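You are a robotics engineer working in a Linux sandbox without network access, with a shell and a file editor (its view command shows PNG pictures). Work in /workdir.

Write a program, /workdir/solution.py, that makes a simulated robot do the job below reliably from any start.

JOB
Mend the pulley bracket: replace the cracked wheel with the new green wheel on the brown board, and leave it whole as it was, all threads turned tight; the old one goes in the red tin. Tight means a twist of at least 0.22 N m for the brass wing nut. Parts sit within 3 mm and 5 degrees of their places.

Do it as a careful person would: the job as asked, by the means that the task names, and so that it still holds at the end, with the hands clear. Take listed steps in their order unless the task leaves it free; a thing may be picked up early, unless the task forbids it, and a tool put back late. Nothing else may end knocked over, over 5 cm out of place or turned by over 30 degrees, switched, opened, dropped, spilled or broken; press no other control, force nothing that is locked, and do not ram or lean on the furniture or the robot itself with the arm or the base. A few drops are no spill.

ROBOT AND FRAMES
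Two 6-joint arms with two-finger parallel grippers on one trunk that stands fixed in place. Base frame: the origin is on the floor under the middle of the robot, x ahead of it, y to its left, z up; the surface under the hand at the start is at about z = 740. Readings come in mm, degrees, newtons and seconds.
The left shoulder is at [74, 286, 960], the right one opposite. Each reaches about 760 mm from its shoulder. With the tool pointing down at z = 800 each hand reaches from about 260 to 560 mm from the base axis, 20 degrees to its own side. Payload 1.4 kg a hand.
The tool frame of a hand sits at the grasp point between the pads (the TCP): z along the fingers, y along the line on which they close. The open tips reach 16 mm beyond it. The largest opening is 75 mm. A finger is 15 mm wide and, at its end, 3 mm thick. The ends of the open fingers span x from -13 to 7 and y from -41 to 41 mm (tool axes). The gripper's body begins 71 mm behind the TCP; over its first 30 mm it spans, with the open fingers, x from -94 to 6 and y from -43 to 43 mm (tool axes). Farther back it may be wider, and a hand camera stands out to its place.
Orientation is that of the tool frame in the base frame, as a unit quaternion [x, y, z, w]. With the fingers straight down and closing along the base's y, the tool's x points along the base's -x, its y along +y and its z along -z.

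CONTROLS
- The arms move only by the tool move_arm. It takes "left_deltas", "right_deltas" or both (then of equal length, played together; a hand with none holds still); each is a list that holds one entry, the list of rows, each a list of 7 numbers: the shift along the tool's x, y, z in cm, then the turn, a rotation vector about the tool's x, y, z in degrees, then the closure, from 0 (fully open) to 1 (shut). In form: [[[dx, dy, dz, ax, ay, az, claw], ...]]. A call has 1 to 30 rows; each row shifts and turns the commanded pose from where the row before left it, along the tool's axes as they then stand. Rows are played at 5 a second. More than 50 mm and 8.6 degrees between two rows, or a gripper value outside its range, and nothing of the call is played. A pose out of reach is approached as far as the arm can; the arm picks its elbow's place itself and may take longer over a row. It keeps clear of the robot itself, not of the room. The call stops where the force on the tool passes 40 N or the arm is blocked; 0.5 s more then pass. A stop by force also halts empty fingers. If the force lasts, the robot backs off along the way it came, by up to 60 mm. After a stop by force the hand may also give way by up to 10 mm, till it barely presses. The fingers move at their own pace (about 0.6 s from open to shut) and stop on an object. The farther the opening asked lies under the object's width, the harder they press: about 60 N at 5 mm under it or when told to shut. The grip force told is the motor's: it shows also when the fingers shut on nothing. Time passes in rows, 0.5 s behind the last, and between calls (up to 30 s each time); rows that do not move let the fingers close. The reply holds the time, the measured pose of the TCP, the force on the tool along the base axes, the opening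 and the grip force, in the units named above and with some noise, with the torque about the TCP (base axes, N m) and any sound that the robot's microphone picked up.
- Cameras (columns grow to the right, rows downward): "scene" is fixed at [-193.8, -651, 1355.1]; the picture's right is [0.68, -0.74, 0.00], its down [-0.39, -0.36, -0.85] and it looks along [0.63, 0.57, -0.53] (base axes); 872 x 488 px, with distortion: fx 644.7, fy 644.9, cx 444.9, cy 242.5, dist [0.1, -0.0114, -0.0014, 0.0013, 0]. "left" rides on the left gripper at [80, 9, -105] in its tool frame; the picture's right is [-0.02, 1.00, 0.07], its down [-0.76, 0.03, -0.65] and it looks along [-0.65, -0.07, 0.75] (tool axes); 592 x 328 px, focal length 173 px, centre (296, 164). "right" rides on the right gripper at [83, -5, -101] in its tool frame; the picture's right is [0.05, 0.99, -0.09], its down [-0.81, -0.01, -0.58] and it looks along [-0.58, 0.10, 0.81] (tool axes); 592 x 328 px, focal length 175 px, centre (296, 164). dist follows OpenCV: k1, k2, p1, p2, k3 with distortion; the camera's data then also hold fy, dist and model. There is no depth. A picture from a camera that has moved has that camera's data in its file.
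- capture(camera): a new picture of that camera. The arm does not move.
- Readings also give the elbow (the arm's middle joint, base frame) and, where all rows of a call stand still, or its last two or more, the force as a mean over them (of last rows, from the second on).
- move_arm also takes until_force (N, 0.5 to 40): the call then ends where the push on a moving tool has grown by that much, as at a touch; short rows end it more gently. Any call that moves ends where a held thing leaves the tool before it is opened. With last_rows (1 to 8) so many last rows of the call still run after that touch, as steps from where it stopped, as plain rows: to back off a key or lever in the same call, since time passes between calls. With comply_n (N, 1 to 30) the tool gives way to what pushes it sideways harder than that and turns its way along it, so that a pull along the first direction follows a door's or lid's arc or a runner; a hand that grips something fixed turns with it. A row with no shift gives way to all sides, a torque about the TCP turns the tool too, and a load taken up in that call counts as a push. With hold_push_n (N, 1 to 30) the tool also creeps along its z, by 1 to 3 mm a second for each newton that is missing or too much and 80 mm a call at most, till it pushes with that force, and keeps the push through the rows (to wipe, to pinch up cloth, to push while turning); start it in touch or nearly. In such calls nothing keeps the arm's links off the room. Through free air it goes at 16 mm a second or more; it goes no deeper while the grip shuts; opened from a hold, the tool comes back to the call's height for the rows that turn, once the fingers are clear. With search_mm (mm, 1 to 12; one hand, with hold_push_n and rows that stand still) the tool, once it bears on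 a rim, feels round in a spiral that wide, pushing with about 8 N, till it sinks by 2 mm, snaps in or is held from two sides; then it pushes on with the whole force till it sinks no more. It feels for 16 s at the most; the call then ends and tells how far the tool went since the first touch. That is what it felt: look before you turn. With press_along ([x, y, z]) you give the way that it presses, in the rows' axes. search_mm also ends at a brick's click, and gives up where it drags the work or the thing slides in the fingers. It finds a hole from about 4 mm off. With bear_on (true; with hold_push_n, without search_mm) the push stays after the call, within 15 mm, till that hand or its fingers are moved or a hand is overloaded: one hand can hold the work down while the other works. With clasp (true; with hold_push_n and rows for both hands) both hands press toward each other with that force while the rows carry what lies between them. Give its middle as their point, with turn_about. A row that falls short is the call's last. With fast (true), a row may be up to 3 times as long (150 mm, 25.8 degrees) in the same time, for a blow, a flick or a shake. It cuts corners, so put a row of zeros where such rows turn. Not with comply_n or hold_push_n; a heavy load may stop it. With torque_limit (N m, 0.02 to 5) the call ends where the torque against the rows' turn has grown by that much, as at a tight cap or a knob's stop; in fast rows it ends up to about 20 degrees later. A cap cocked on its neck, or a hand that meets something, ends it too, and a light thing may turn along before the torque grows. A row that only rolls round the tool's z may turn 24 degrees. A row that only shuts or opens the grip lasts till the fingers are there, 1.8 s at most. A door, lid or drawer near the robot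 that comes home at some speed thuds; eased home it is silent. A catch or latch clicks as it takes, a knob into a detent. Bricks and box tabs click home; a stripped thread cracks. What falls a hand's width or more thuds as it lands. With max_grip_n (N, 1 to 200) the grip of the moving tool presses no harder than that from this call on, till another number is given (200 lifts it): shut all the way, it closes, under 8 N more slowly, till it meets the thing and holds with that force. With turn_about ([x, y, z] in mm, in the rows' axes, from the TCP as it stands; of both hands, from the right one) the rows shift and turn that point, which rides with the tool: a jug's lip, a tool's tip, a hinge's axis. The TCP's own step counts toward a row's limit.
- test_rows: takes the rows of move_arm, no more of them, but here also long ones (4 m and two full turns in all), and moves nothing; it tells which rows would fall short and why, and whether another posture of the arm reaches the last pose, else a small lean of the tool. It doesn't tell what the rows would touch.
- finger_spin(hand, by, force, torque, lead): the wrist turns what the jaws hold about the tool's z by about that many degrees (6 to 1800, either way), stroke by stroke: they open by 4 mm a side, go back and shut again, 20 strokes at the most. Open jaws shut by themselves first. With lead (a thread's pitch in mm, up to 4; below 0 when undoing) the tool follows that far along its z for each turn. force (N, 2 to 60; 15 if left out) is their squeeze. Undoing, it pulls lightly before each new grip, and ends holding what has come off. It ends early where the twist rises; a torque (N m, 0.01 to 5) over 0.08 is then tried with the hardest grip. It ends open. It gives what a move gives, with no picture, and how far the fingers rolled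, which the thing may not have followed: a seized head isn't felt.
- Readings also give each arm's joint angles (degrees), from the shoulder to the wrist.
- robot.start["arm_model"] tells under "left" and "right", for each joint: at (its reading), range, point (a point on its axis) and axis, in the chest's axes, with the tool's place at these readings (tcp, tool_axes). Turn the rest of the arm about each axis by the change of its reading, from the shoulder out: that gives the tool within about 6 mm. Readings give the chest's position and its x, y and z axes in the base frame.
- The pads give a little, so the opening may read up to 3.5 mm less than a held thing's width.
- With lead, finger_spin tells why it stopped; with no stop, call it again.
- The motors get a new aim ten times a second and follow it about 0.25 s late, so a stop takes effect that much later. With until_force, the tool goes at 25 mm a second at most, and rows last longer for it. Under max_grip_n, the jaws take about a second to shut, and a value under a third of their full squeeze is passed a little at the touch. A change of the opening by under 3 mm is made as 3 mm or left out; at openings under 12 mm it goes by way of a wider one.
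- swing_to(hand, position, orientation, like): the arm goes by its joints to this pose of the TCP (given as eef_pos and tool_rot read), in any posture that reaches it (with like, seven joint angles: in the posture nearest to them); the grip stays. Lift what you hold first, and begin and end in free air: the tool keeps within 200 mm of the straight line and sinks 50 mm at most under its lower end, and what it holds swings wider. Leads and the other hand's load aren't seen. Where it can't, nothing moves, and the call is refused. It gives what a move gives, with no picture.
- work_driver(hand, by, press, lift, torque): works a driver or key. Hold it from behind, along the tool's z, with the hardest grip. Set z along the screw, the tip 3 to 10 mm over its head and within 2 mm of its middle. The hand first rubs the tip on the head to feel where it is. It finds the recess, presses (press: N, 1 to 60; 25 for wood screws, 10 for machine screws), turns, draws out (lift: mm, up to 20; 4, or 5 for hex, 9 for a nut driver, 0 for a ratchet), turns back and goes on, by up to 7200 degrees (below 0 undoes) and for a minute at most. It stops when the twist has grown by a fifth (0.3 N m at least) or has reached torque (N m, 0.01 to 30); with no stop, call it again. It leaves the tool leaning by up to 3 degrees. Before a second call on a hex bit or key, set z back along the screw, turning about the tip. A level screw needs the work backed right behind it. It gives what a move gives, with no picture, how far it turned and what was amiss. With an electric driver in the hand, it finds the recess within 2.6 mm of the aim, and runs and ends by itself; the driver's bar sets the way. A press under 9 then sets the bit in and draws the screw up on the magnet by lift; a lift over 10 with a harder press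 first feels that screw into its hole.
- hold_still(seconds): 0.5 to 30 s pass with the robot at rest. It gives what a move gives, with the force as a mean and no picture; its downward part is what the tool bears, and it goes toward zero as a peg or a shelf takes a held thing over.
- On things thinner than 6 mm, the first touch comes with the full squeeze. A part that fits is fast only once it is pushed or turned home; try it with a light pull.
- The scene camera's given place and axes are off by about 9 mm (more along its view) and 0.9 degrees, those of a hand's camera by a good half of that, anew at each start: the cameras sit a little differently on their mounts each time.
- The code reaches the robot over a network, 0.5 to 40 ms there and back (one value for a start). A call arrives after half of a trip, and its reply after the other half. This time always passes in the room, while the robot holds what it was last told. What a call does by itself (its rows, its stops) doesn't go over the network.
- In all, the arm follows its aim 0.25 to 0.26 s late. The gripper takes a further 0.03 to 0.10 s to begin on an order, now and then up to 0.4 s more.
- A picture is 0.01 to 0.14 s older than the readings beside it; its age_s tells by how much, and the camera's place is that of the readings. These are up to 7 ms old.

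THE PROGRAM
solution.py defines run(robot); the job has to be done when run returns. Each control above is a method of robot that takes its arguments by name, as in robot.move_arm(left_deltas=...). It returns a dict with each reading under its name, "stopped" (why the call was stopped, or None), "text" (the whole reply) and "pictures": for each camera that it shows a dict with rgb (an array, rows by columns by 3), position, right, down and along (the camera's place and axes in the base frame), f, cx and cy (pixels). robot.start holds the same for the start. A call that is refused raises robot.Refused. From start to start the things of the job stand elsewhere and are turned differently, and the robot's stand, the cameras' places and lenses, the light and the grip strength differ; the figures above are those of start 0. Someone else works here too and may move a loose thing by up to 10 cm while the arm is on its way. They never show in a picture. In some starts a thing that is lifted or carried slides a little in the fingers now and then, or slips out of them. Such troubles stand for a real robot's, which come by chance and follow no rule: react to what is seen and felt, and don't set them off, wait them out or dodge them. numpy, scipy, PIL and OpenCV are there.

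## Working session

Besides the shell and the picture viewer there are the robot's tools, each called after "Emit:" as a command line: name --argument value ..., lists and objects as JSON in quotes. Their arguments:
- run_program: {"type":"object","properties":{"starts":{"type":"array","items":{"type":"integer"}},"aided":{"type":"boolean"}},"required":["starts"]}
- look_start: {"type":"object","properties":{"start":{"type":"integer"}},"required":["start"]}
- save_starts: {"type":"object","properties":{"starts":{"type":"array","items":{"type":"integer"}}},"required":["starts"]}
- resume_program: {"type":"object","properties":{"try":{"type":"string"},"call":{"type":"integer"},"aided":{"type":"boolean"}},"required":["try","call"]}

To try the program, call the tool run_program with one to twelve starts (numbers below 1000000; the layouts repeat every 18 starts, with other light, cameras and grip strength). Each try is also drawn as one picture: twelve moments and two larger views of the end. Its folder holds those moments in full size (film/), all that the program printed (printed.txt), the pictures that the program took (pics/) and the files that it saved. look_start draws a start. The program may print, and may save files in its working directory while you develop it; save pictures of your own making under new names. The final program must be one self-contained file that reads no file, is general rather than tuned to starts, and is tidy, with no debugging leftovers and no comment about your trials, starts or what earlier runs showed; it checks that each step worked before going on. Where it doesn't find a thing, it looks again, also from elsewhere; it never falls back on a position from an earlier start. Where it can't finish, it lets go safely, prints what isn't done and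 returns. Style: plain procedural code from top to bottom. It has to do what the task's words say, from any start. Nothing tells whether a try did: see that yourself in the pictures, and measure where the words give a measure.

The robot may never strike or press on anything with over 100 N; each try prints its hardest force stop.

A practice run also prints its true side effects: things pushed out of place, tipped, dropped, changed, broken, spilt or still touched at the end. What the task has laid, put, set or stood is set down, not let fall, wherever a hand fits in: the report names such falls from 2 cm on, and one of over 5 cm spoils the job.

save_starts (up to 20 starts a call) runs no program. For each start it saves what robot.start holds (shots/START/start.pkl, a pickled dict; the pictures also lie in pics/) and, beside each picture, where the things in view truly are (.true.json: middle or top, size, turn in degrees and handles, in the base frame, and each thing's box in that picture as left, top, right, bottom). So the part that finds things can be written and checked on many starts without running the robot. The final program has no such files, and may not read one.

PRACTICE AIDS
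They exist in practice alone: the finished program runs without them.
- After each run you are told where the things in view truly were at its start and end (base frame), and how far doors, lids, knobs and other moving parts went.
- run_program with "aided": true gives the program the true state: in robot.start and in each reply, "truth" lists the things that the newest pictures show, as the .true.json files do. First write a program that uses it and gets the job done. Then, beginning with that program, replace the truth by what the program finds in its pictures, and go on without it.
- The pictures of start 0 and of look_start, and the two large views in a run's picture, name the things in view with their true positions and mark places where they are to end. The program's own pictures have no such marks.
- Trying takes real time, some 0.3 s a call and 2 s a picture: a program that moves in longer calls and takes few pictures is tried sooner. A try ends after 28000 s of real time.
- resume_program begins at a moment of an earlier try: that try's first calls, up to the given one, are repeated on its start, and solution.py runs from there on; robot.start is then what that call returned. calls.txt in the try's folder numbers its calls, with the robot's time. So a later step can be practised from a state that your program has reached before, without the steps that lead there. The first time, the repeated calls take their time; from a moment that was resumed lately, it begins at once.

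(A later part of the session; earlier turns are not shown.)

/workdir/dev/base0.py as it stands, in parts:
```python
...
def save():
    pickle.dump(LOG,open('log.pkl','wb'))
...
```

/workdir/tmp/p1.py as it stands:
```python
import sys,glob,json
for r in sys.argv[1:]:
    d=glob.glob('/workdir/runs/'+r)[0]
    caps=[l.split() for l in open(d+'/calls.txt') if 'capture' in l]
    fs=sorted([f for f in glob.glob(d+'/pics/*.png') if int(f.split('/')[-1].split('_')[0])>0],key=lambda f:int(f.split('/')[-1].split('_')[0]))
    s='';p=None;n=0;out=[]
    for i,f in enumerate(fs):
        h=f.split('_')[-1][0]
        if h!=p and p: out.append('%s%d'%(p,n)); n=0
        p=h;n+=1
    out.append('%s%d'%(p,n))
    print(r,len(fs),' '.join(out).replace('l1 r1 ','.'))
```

```bash
cd /workdir && ls runs/028_start1003 && head -5 runs/028_start1003/calls.txt && wc -l runs/028_start*/calls.txt && python3 tmp/p1.py 028_start998 028_start999 028_start1000 028_start1001 028_start1002 028_start1003 028_start1004 028_start1005 028_start1006 028_start1007 028_start1008 028_start1009; ls runs/028_start1003/film; ls runs/028_start1003/pics | head -60
```

```text
calls.txt
film
film.png
pics
printed.txt
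solution.py
1 2.8 s move_arm
2 2.8 s capture
3 19.5 s move_arm
4 19.5 s capture
5 21.8 s move_arm
   528 runs/028_start1000/calls.txt
   556 runs/028_start1001/calls.txt
   554 runs/028_start1002/calls.txt
   613 runs/028_start1003/calls.txt
   527 runs/028_start1004/calls.txt
   543 runs/028_start1005/calls.txt
   574 runs/028_start1006/calls.txt
   532 runs/028_start1007/calls.txt
   566 runs/028_start1008/calls.txt
   625 runs/028_start1009/calls.txt
   520 runs/028_start998/calls.txt
   574 runs/028_start999/calls.txt
  6712 total
028_start998 118 l3 r3 l4 r6 l2 r3 l2 r2 l3 r9 l10 r1 ....l8 r6 .....l1 r13 l12 r6 l6
028_start999 128 l3 r3 l4 r6 l2 r3 l2 r2 l3 r9 l10 r1 ....l8 r7 l1 r6 .....l1 r13 l12 r8 l6
028_start1000 118 l3 r3 l4 r6 l2 r3 l2 r2 l3 r9 l10 r1 ....l8 r6 .....l1 r13 l12 r6 l6
028_start1001 120 l3 r3 l4 r6 l2 r3 l2 r2 l3 r9 l10 r1 ....l8 r6 .....l1 r13 l12 r8 l6
028_start1002 122 l3 r3 l4 r6 l2 r3 l2 r2 l3 r9 l10 r1 ....l8 r6 .......l1 r13 l12 r6 l6
028_start1003 145 l4 r5 l4 r6 l2 r7 l2 r2 l18 r9 l10 r1 ....l8 r6 .....l1 r13 l12 r11 l6
028_start1004 118 l3 r3 l4 r6 l2 r3 l2 r2 l3 r9 l10 r1 ....l8 r6 .....l1 r13 l12 r6 l6
028_start1005 118 l3 r3 l4 r6 l2 r3 l2 r2 l3 r9 l10 r1 ....l8 r6 .....l1 r13 l12 r6 l6
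028_start1006 123 l3 r3 l4 r6 l2 r3 l2 r2 l3 r9 l10 r1 ....l8 r6 .....l1 r13 l12 r6 l11
028_start1007 118 l3 r3 l4 r6 l2 r3 l2 r2 l3 r9 l10 r1 ....l8 r6 .....l1 r13 l12 r6 l6
028_start1008 123 l3 r3 l4 r6 l2 r3 l2 r2 l3 r9 l10 r1 ....l1 r5 l7 r6 .....l1 r13 l12 r6 l6
028_start1009 129 l3 r3 l4 r6 l2 r3 l2 r2 l3 r9 l10 r1 ....l1 r5 l7 r6 .....l1 r13 l16 r6 l8
00_0s.png
01_58s.png
02_106s.png
03_133s.png
04_169s.png
05_213s.png
06_301s.png
07_380s.png
08_474s.png
09_587s.png
10_808s.png
11_899s.png
000_left.json
000_left.png
000_right.json
000_right.png
000_scene.json
000_scene.png
002_left.json
002_left.png
005_left.json
005_left.png
007_left.json
007_left.png
009_left.json
009_left.png
012_right.json
012_right.png
015_right.json
015_right.png
018_right.json
018_right.png
021_right.json
021_right.png
023_right.json
023_right.png
026_left.json
026_left.png
028_left.json
028_left.png
030_left.json
030_left.png
033_left.json
033_left.png
036_right.json
036_right.png
038_right.json
038_right.png
040_right.json
040_right.png
043_right.json
043_right.png
047_right.json
047_right.png
049_right.json
049_right.png
052_left.json
052_left.png
054_left.json
054_left.png
069_right.json
069_right.png
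078_right.json
078_right.png
088_right.json
088_right.png
091_right.json
091_right.png
093_right.json
093_right.png
095_right.json
095_right.png
```

```bash
cd /workdir && cat > tmp/sheet.py <<'E'
import sys,glob
from PIL import Image,ImageDraw
run,a,b,out=sys.argv[1],int(sys.argv[2]),int(sys.argv[3]),sys.argv[4]
cols=int(sys.argv[5]) if len(sys.argv)>5 else 3
d='/workdir/runs/'+run
fs=sorted([f for f in glob.glob(d+'/pics/*.png') if int(f.split('/')[-1].split('_')[0])>0],key=lambda f:int(f.split('/')[-1].split('_')[0]))
fs=fs[a:b if b else None]
rows=(len(fs)+cols-1)//cols
S=Image.new('RGB',(592*cols,328*rows))
for i,f in enumerate(fs):
    im=Image.open(f).convert('RGB'); ImageDraw.Draw(im).text((5,5),f.split('/')[-1],fill=(255,255,0))
    S.paste(im,(592*(i%cols),328*(i//cols)))
S.save(out)
E
python3 tmp/sheet.py 028_start1003 19 28 tmp/s_1003a.png; python3 tmp/sheet.py 028_start1003 32 44 tmp/s_1003b.png
```

```text
(no output)
```

View /workdir/tmp/s_1003a.png

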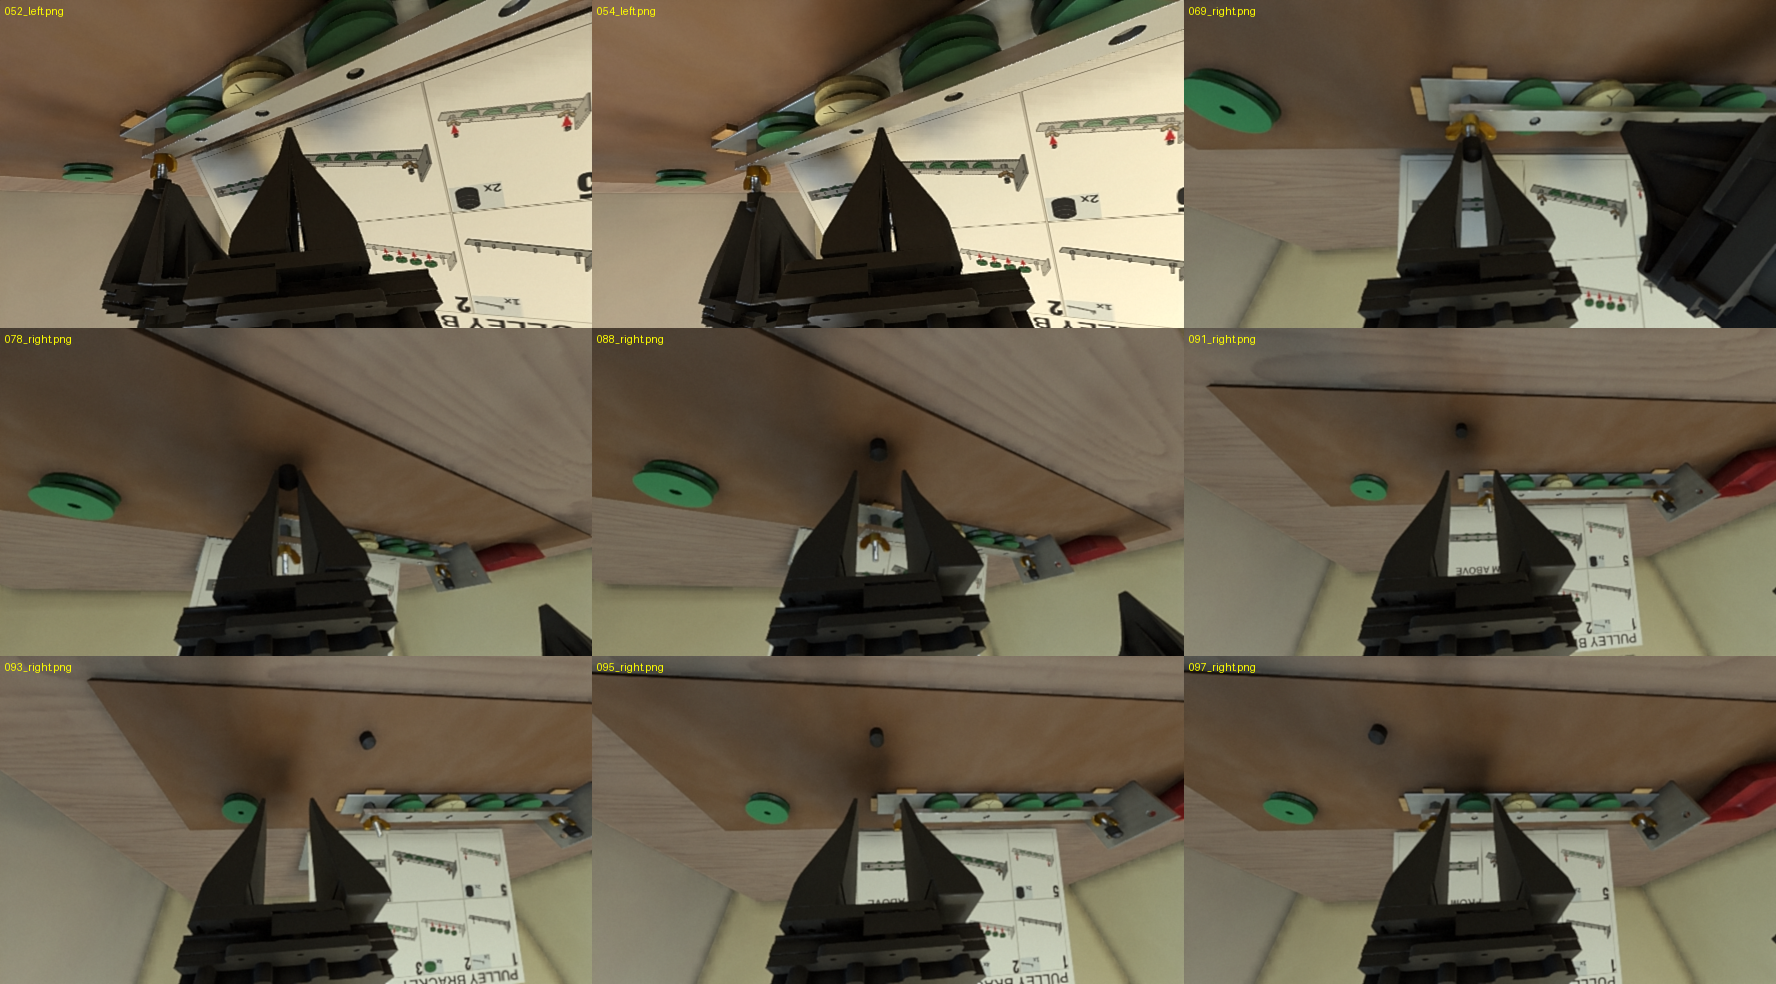

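View /workdir/tmp/s_1003b.png

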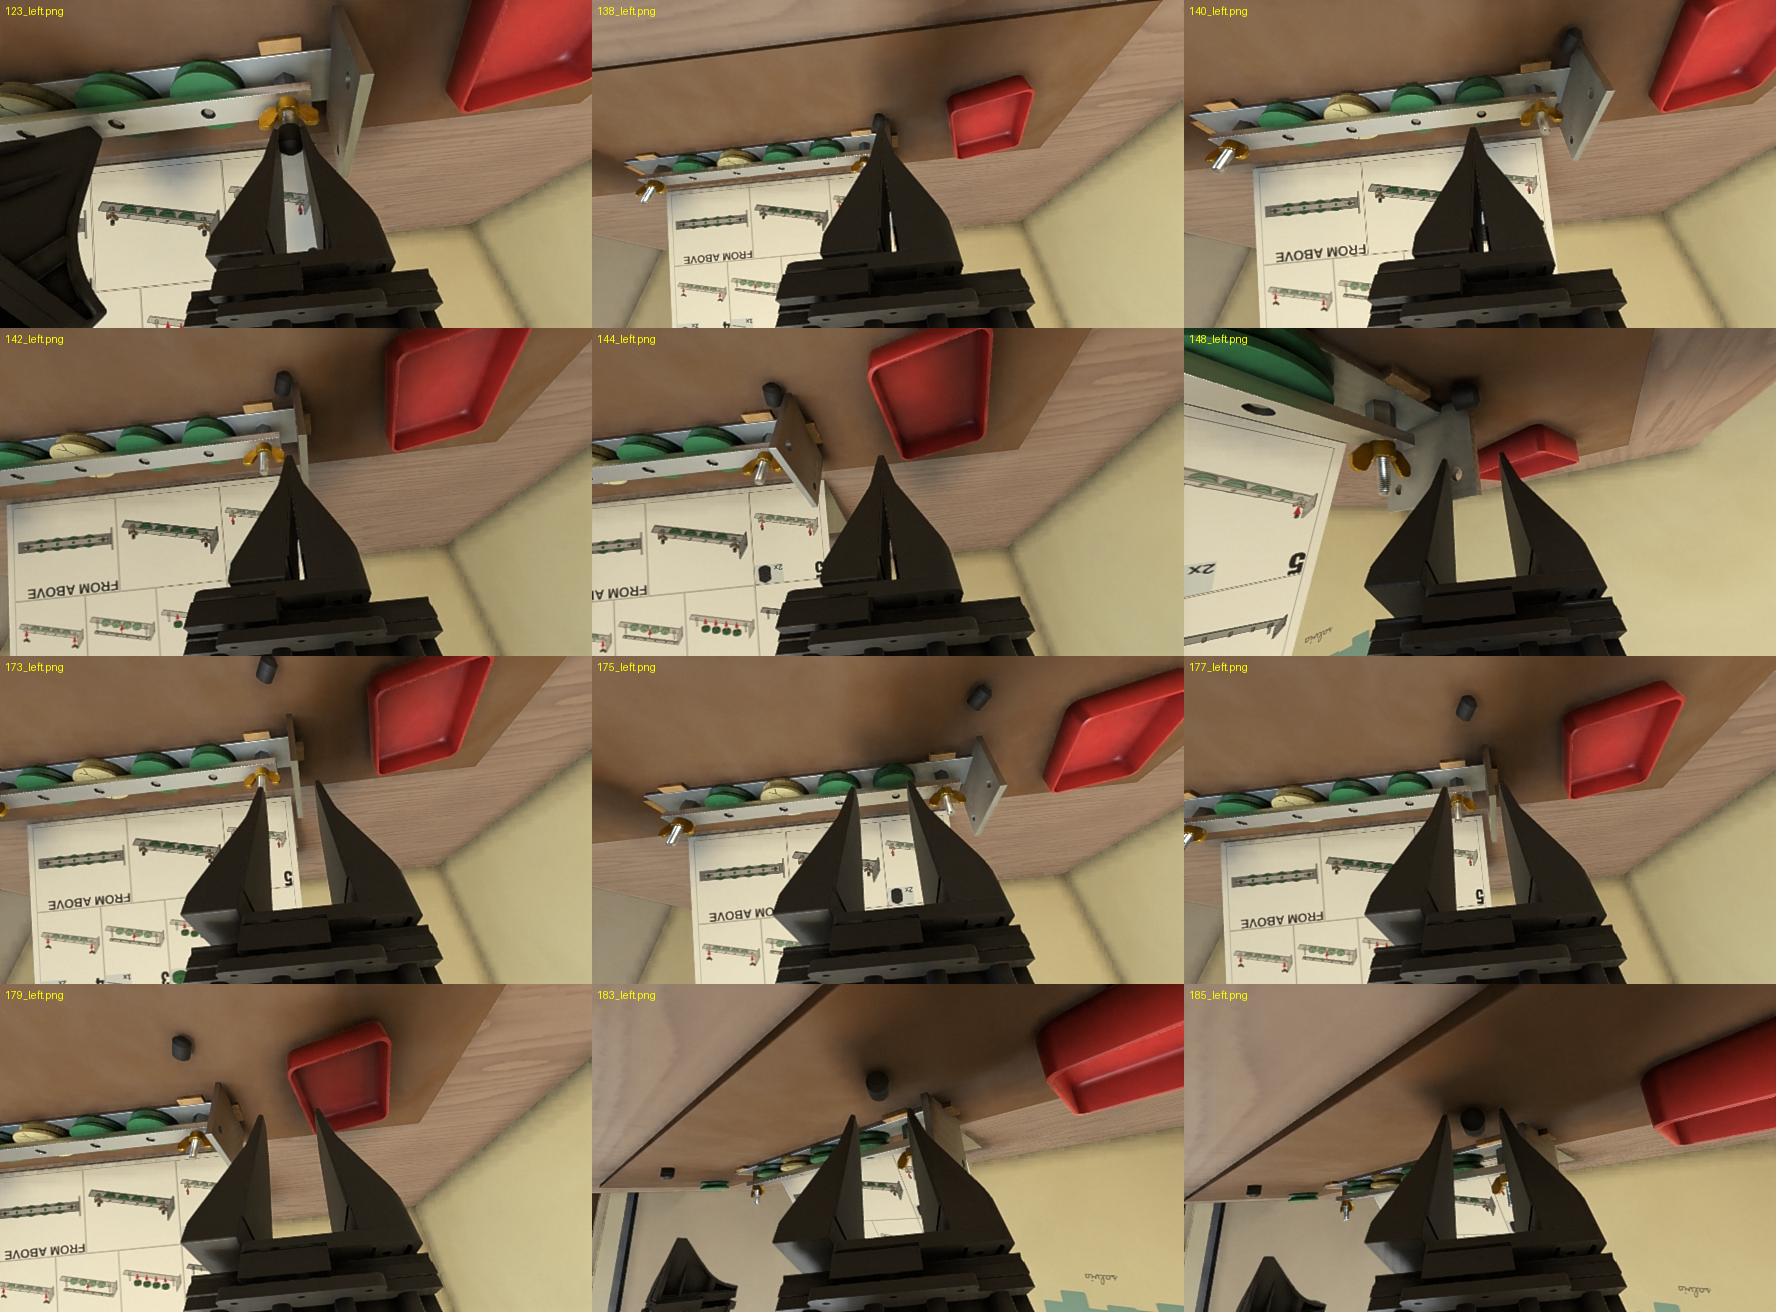

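```bash
cd /workdir && python3 tmp/sheet.py 028_start999 65 77 tmp/s_999.png; python3 tmp/sheet.py 028_start1003 -17 -5 tmp/s_1003c.png;  python3 tmp/sheet.py 028_start1006 -11 0 tmp/s_1006.png; python3 tmp/sheet.py 028_start1008 53 62 tmp/s_1008.png; python3 tmp/sheet.py 028_start1009 53 62 tmp/s_1009.png
```

```text
(no output)
```

View /workdir/tmp/s_999.png

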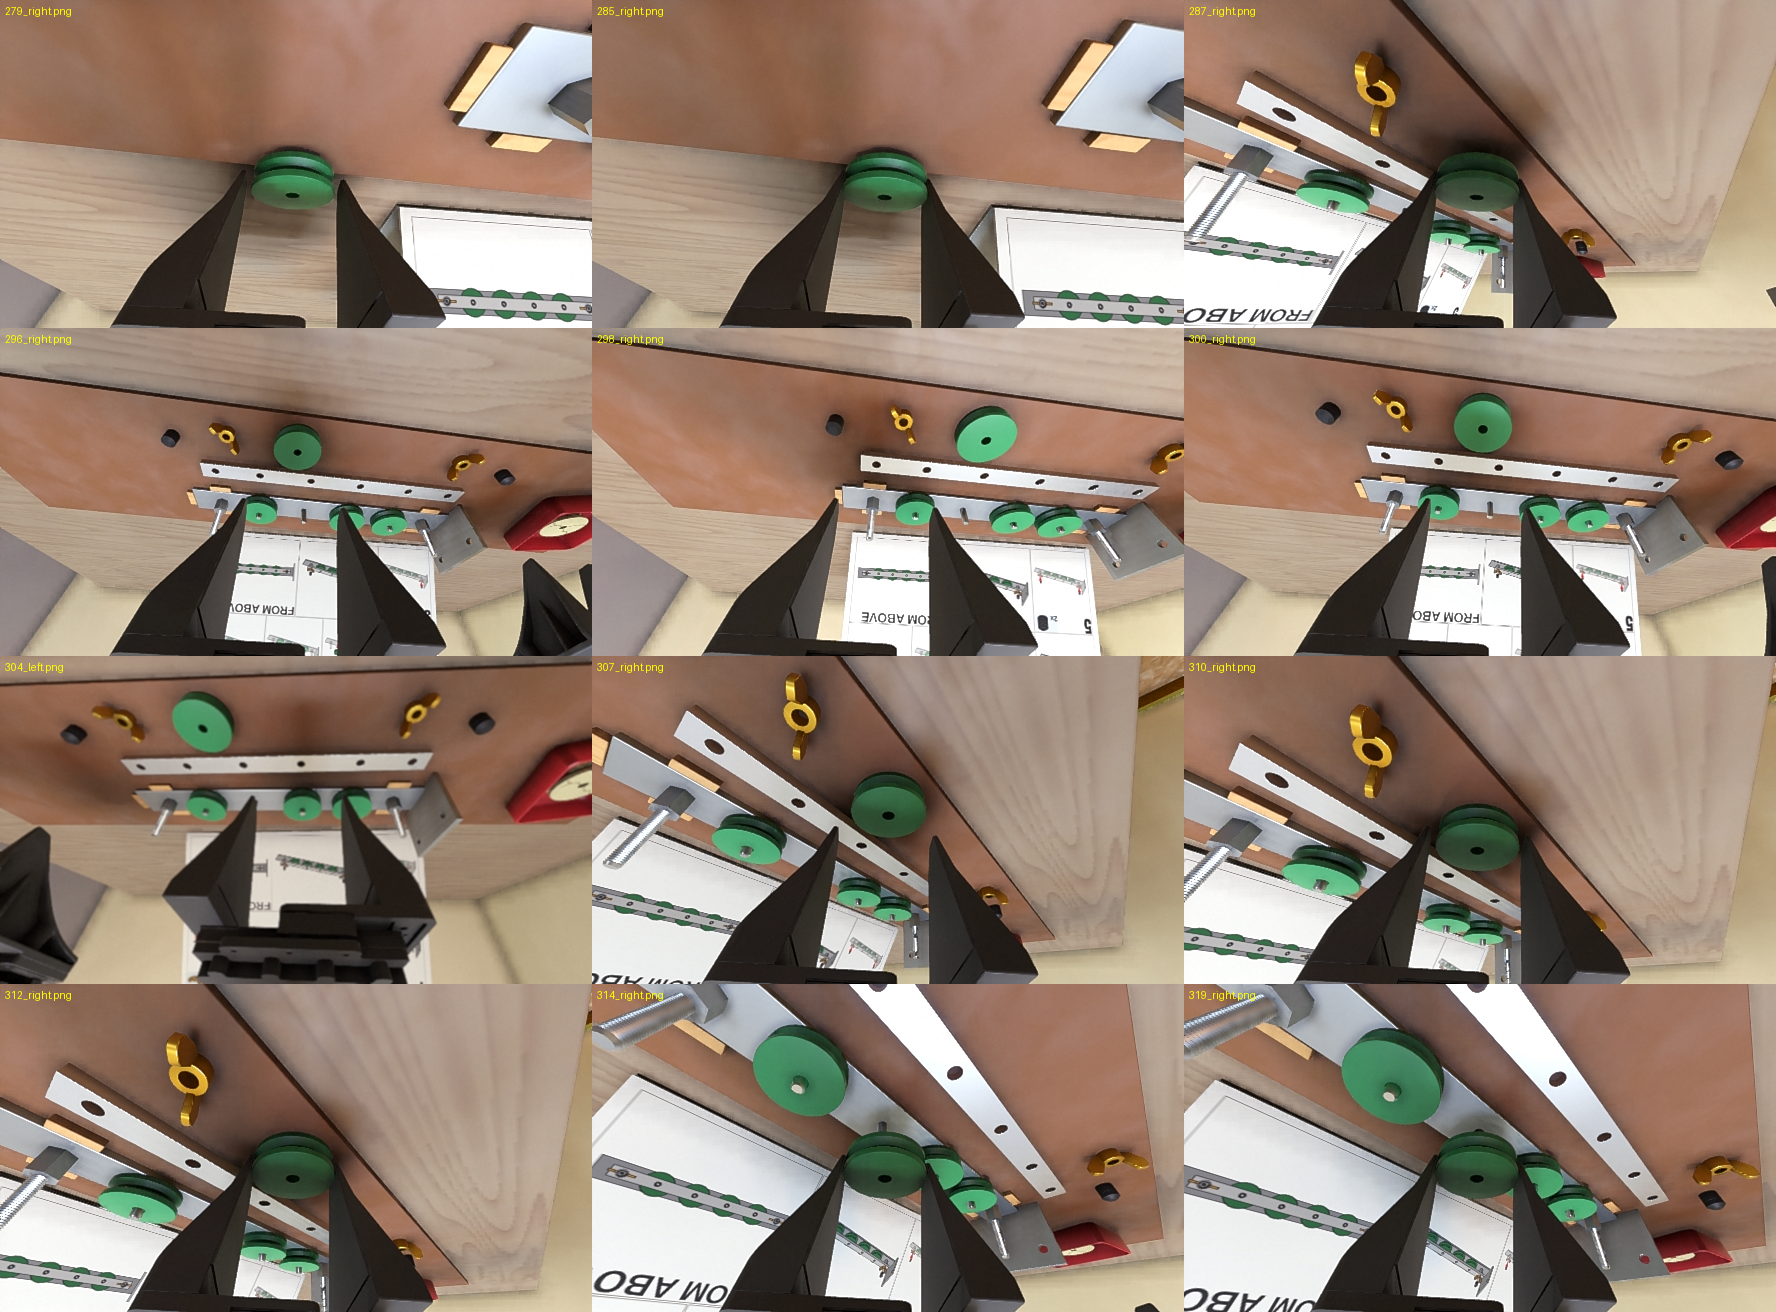

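View /workdir/tmp/s_1006.png

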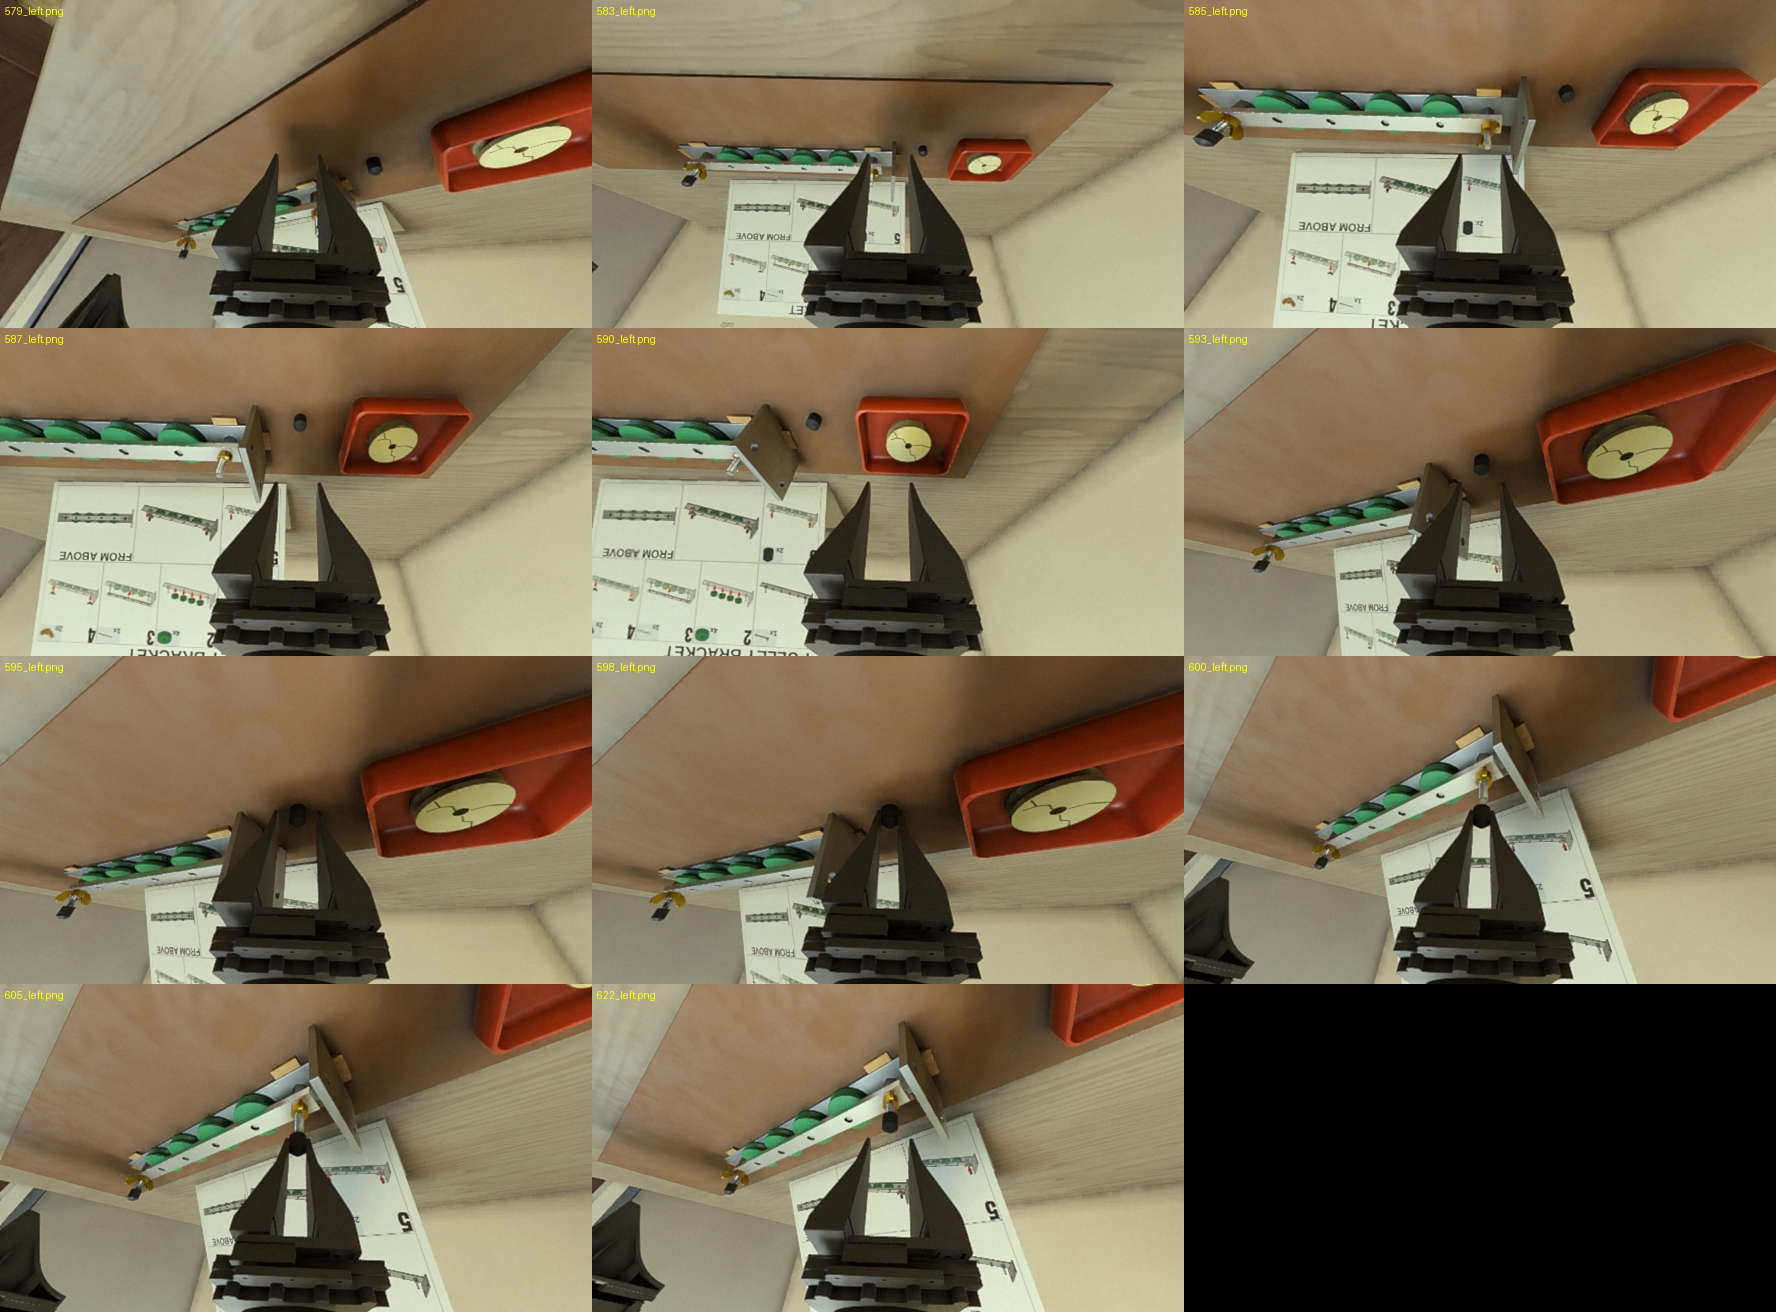

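```bash
cd /workdir && cat > tmp/multi.py <<'E'
import sys,glob
from PIL import Image,ImageDraw
out=sys.argv[1]; items=[]
for spec in sys.argv[2:]:
    run,idx=spec.split(':')
    d='/workdir/runs/028_start'+run
    fs=sorted([f for f in glob.glob(d+'/pics/*.png') if int(f.split('/')[-1].split('_')[0])>0],key=lambda f:int(f.split('/')[-1].split('_')[0]))
    items+=[(run,fs[int(i)]) for i in idx.split(',')]
cols=3; rows=(len(items)+cols-1)//cols
S=Image.new('RGB',(592*cols,328*rows))
for i,(r,f) in enumerate(items):
    im=Image.open(f).convert('RGB'); ImageDraw.Draw(im).text((5,5),r+' '+f.split('/')[-1],fill=(255,255,0))
    S.paste(im,(592*(i%cols),328*(i//cols)))
S.save(out)
E
python3 tmp/multi.py tmp/m1.png 999:-14,-12,-11,-10,-9,-8 1001:-12,-11,-10,-9,-8,-7
python3 tmp/multi.py tmp/m2.png 1003:-17,-16,-12 1008:54,55,56,57,58,59 1009:55,56,57
```

```text
(no output)
```

View /workdir/tmp/m1.png

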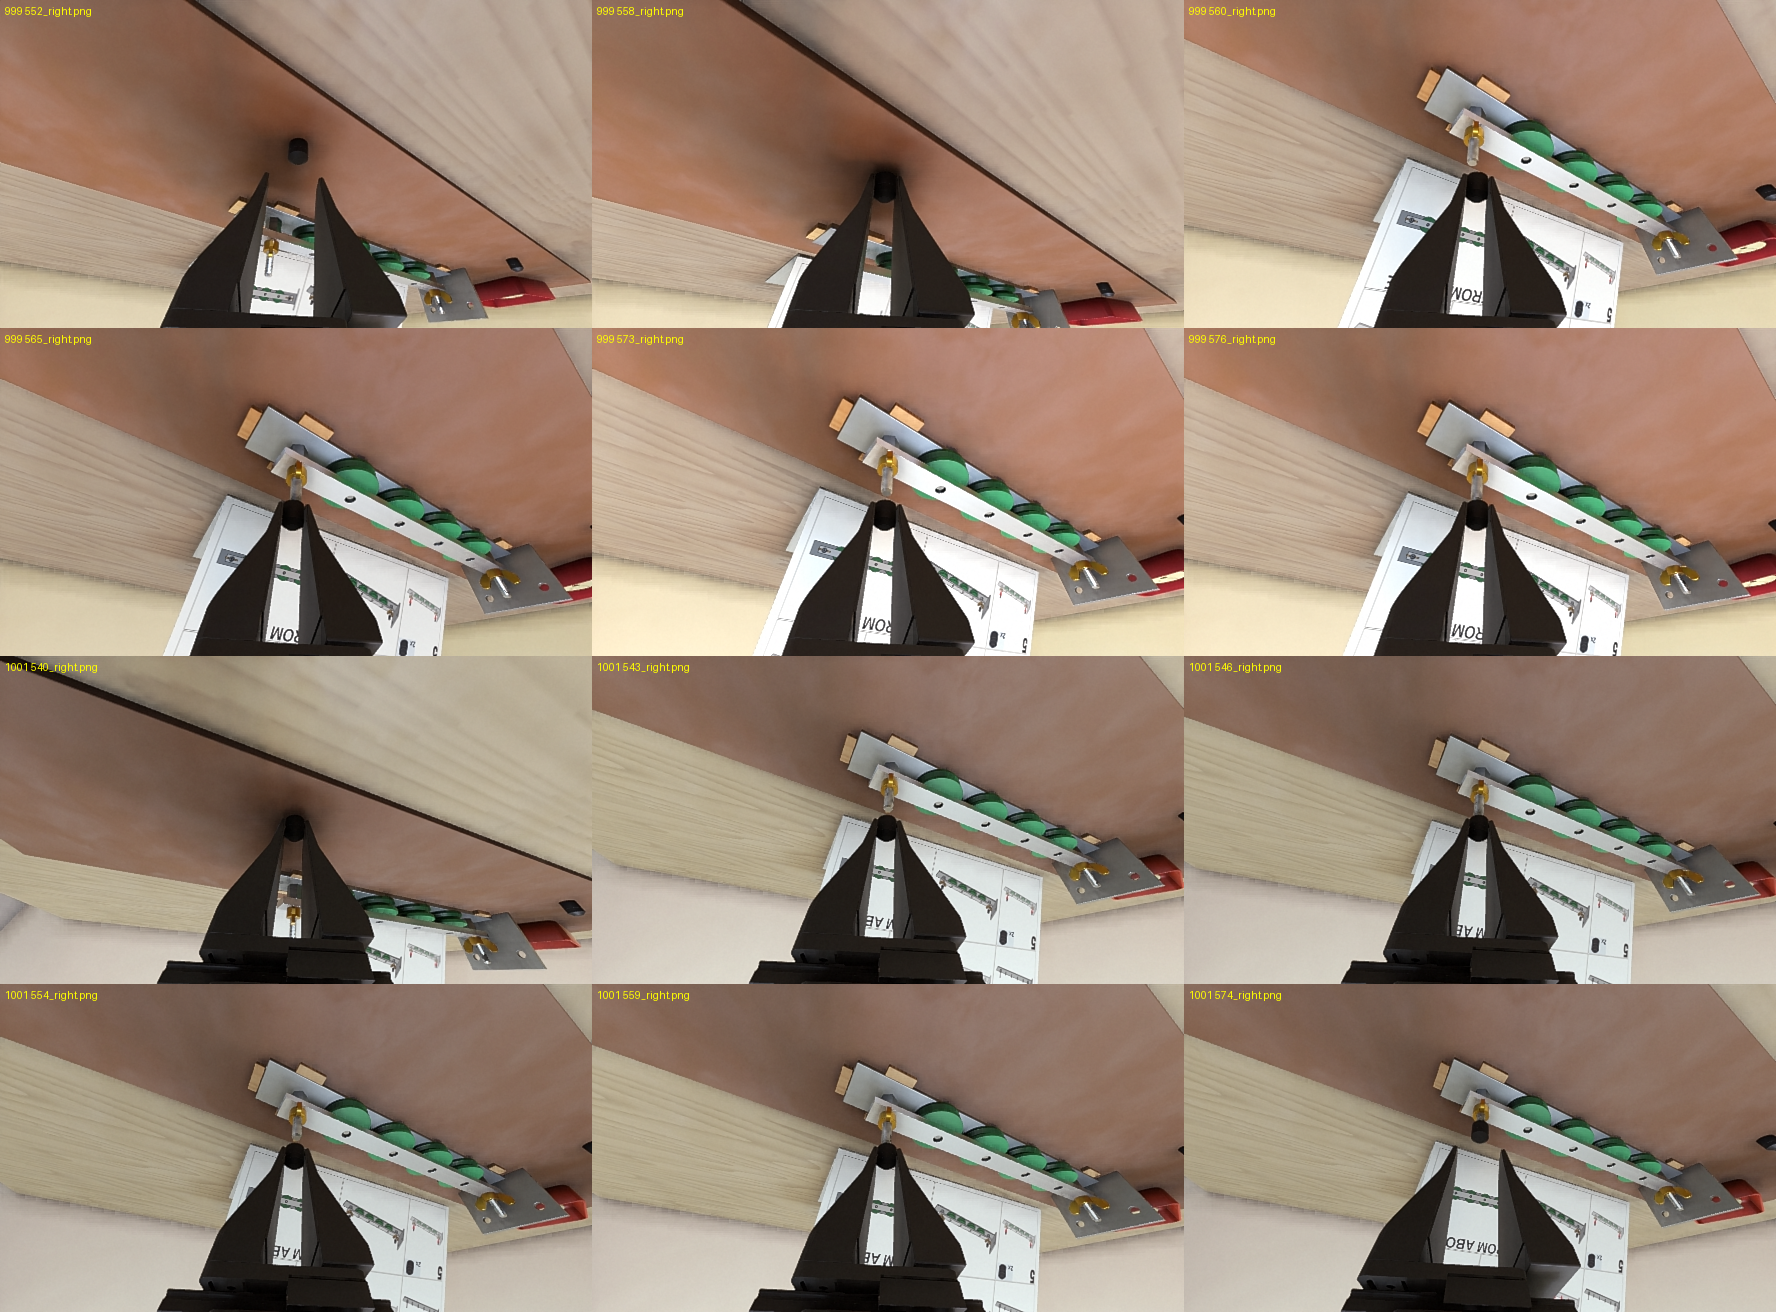

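View /workdir/tmp/m2.png

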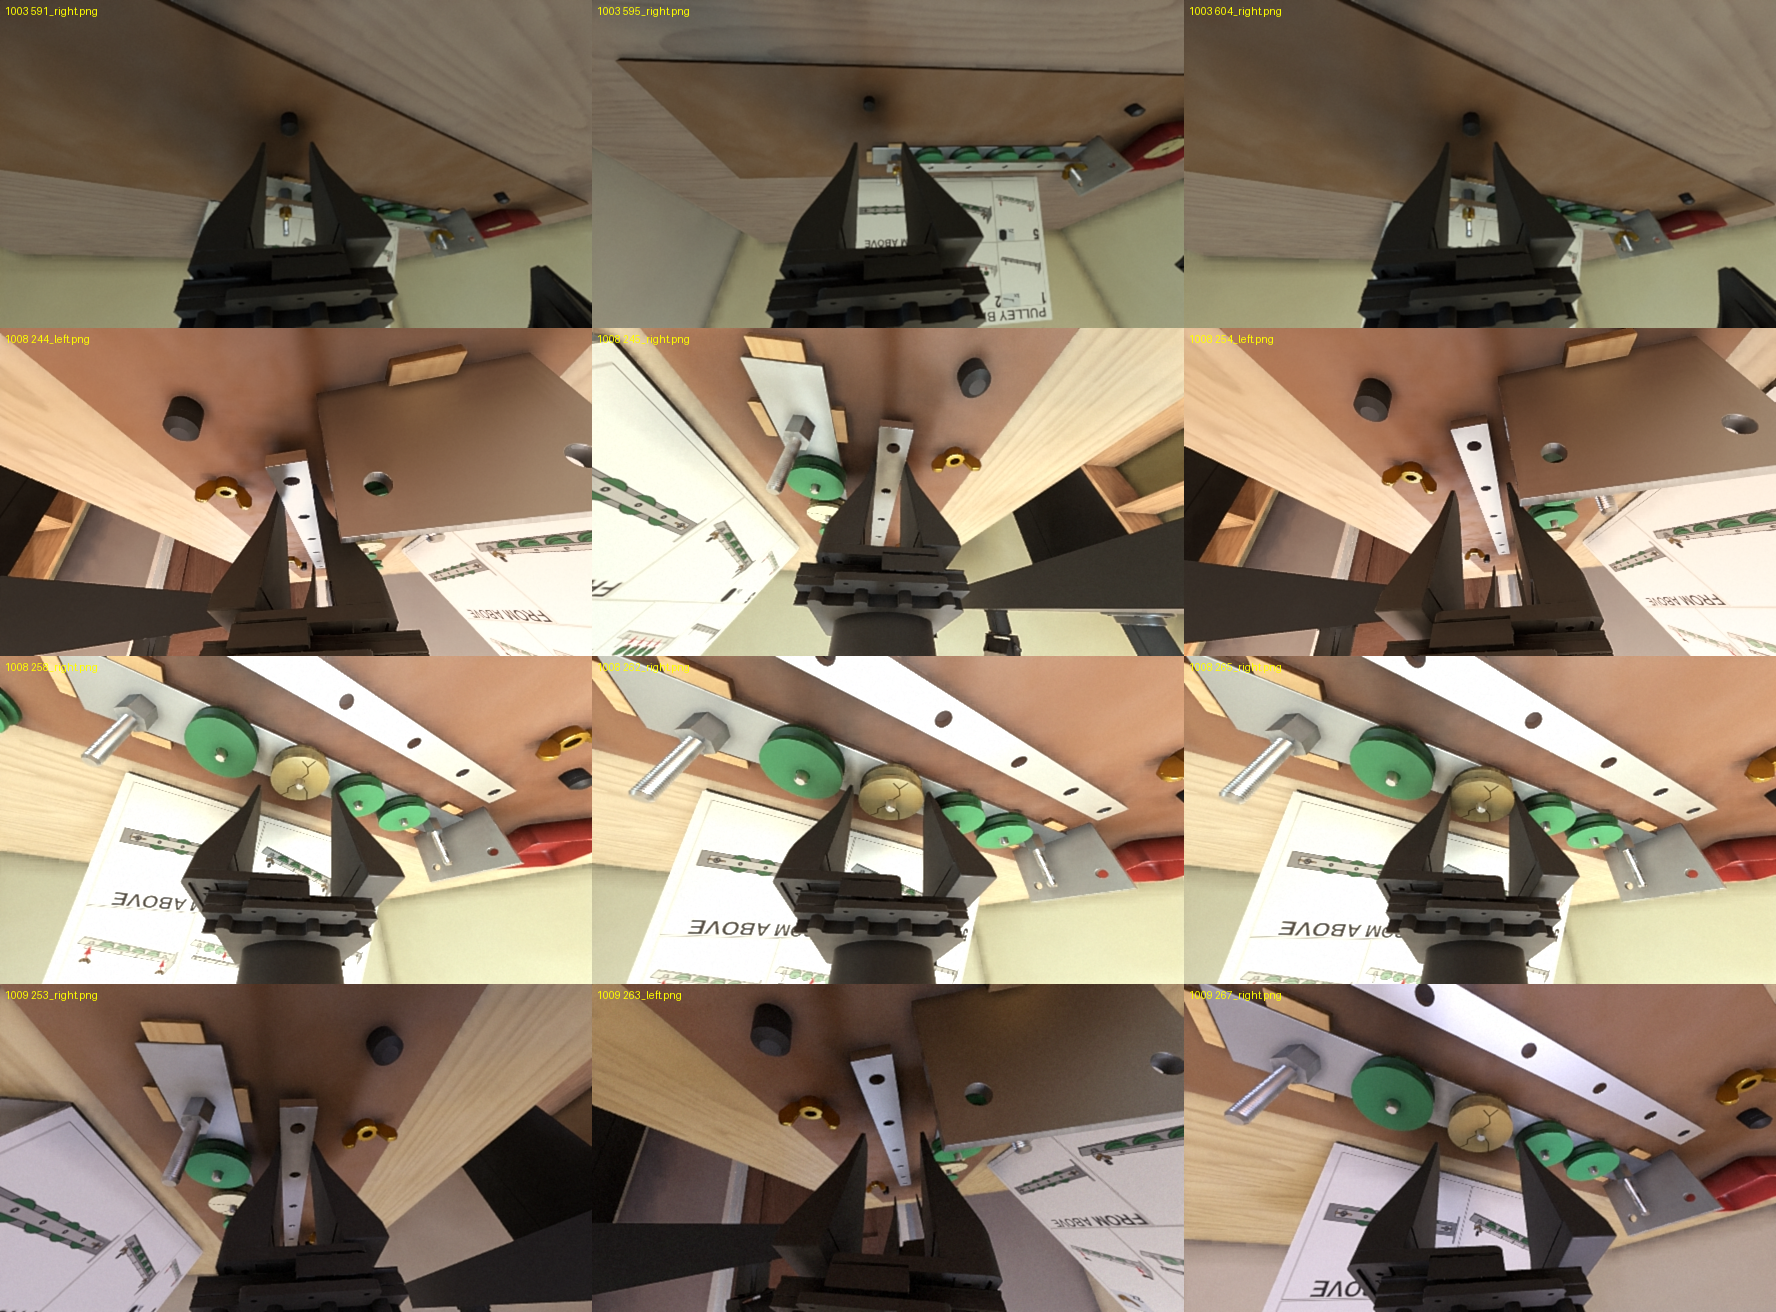

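```bash
cd /workdir && python3 tmp/multi.py tmp/m3.png 1009:-28,-27,-26,-24,-22,-21,-4,-2,-1 1002:77,78,81
```

```text
(no output)
```

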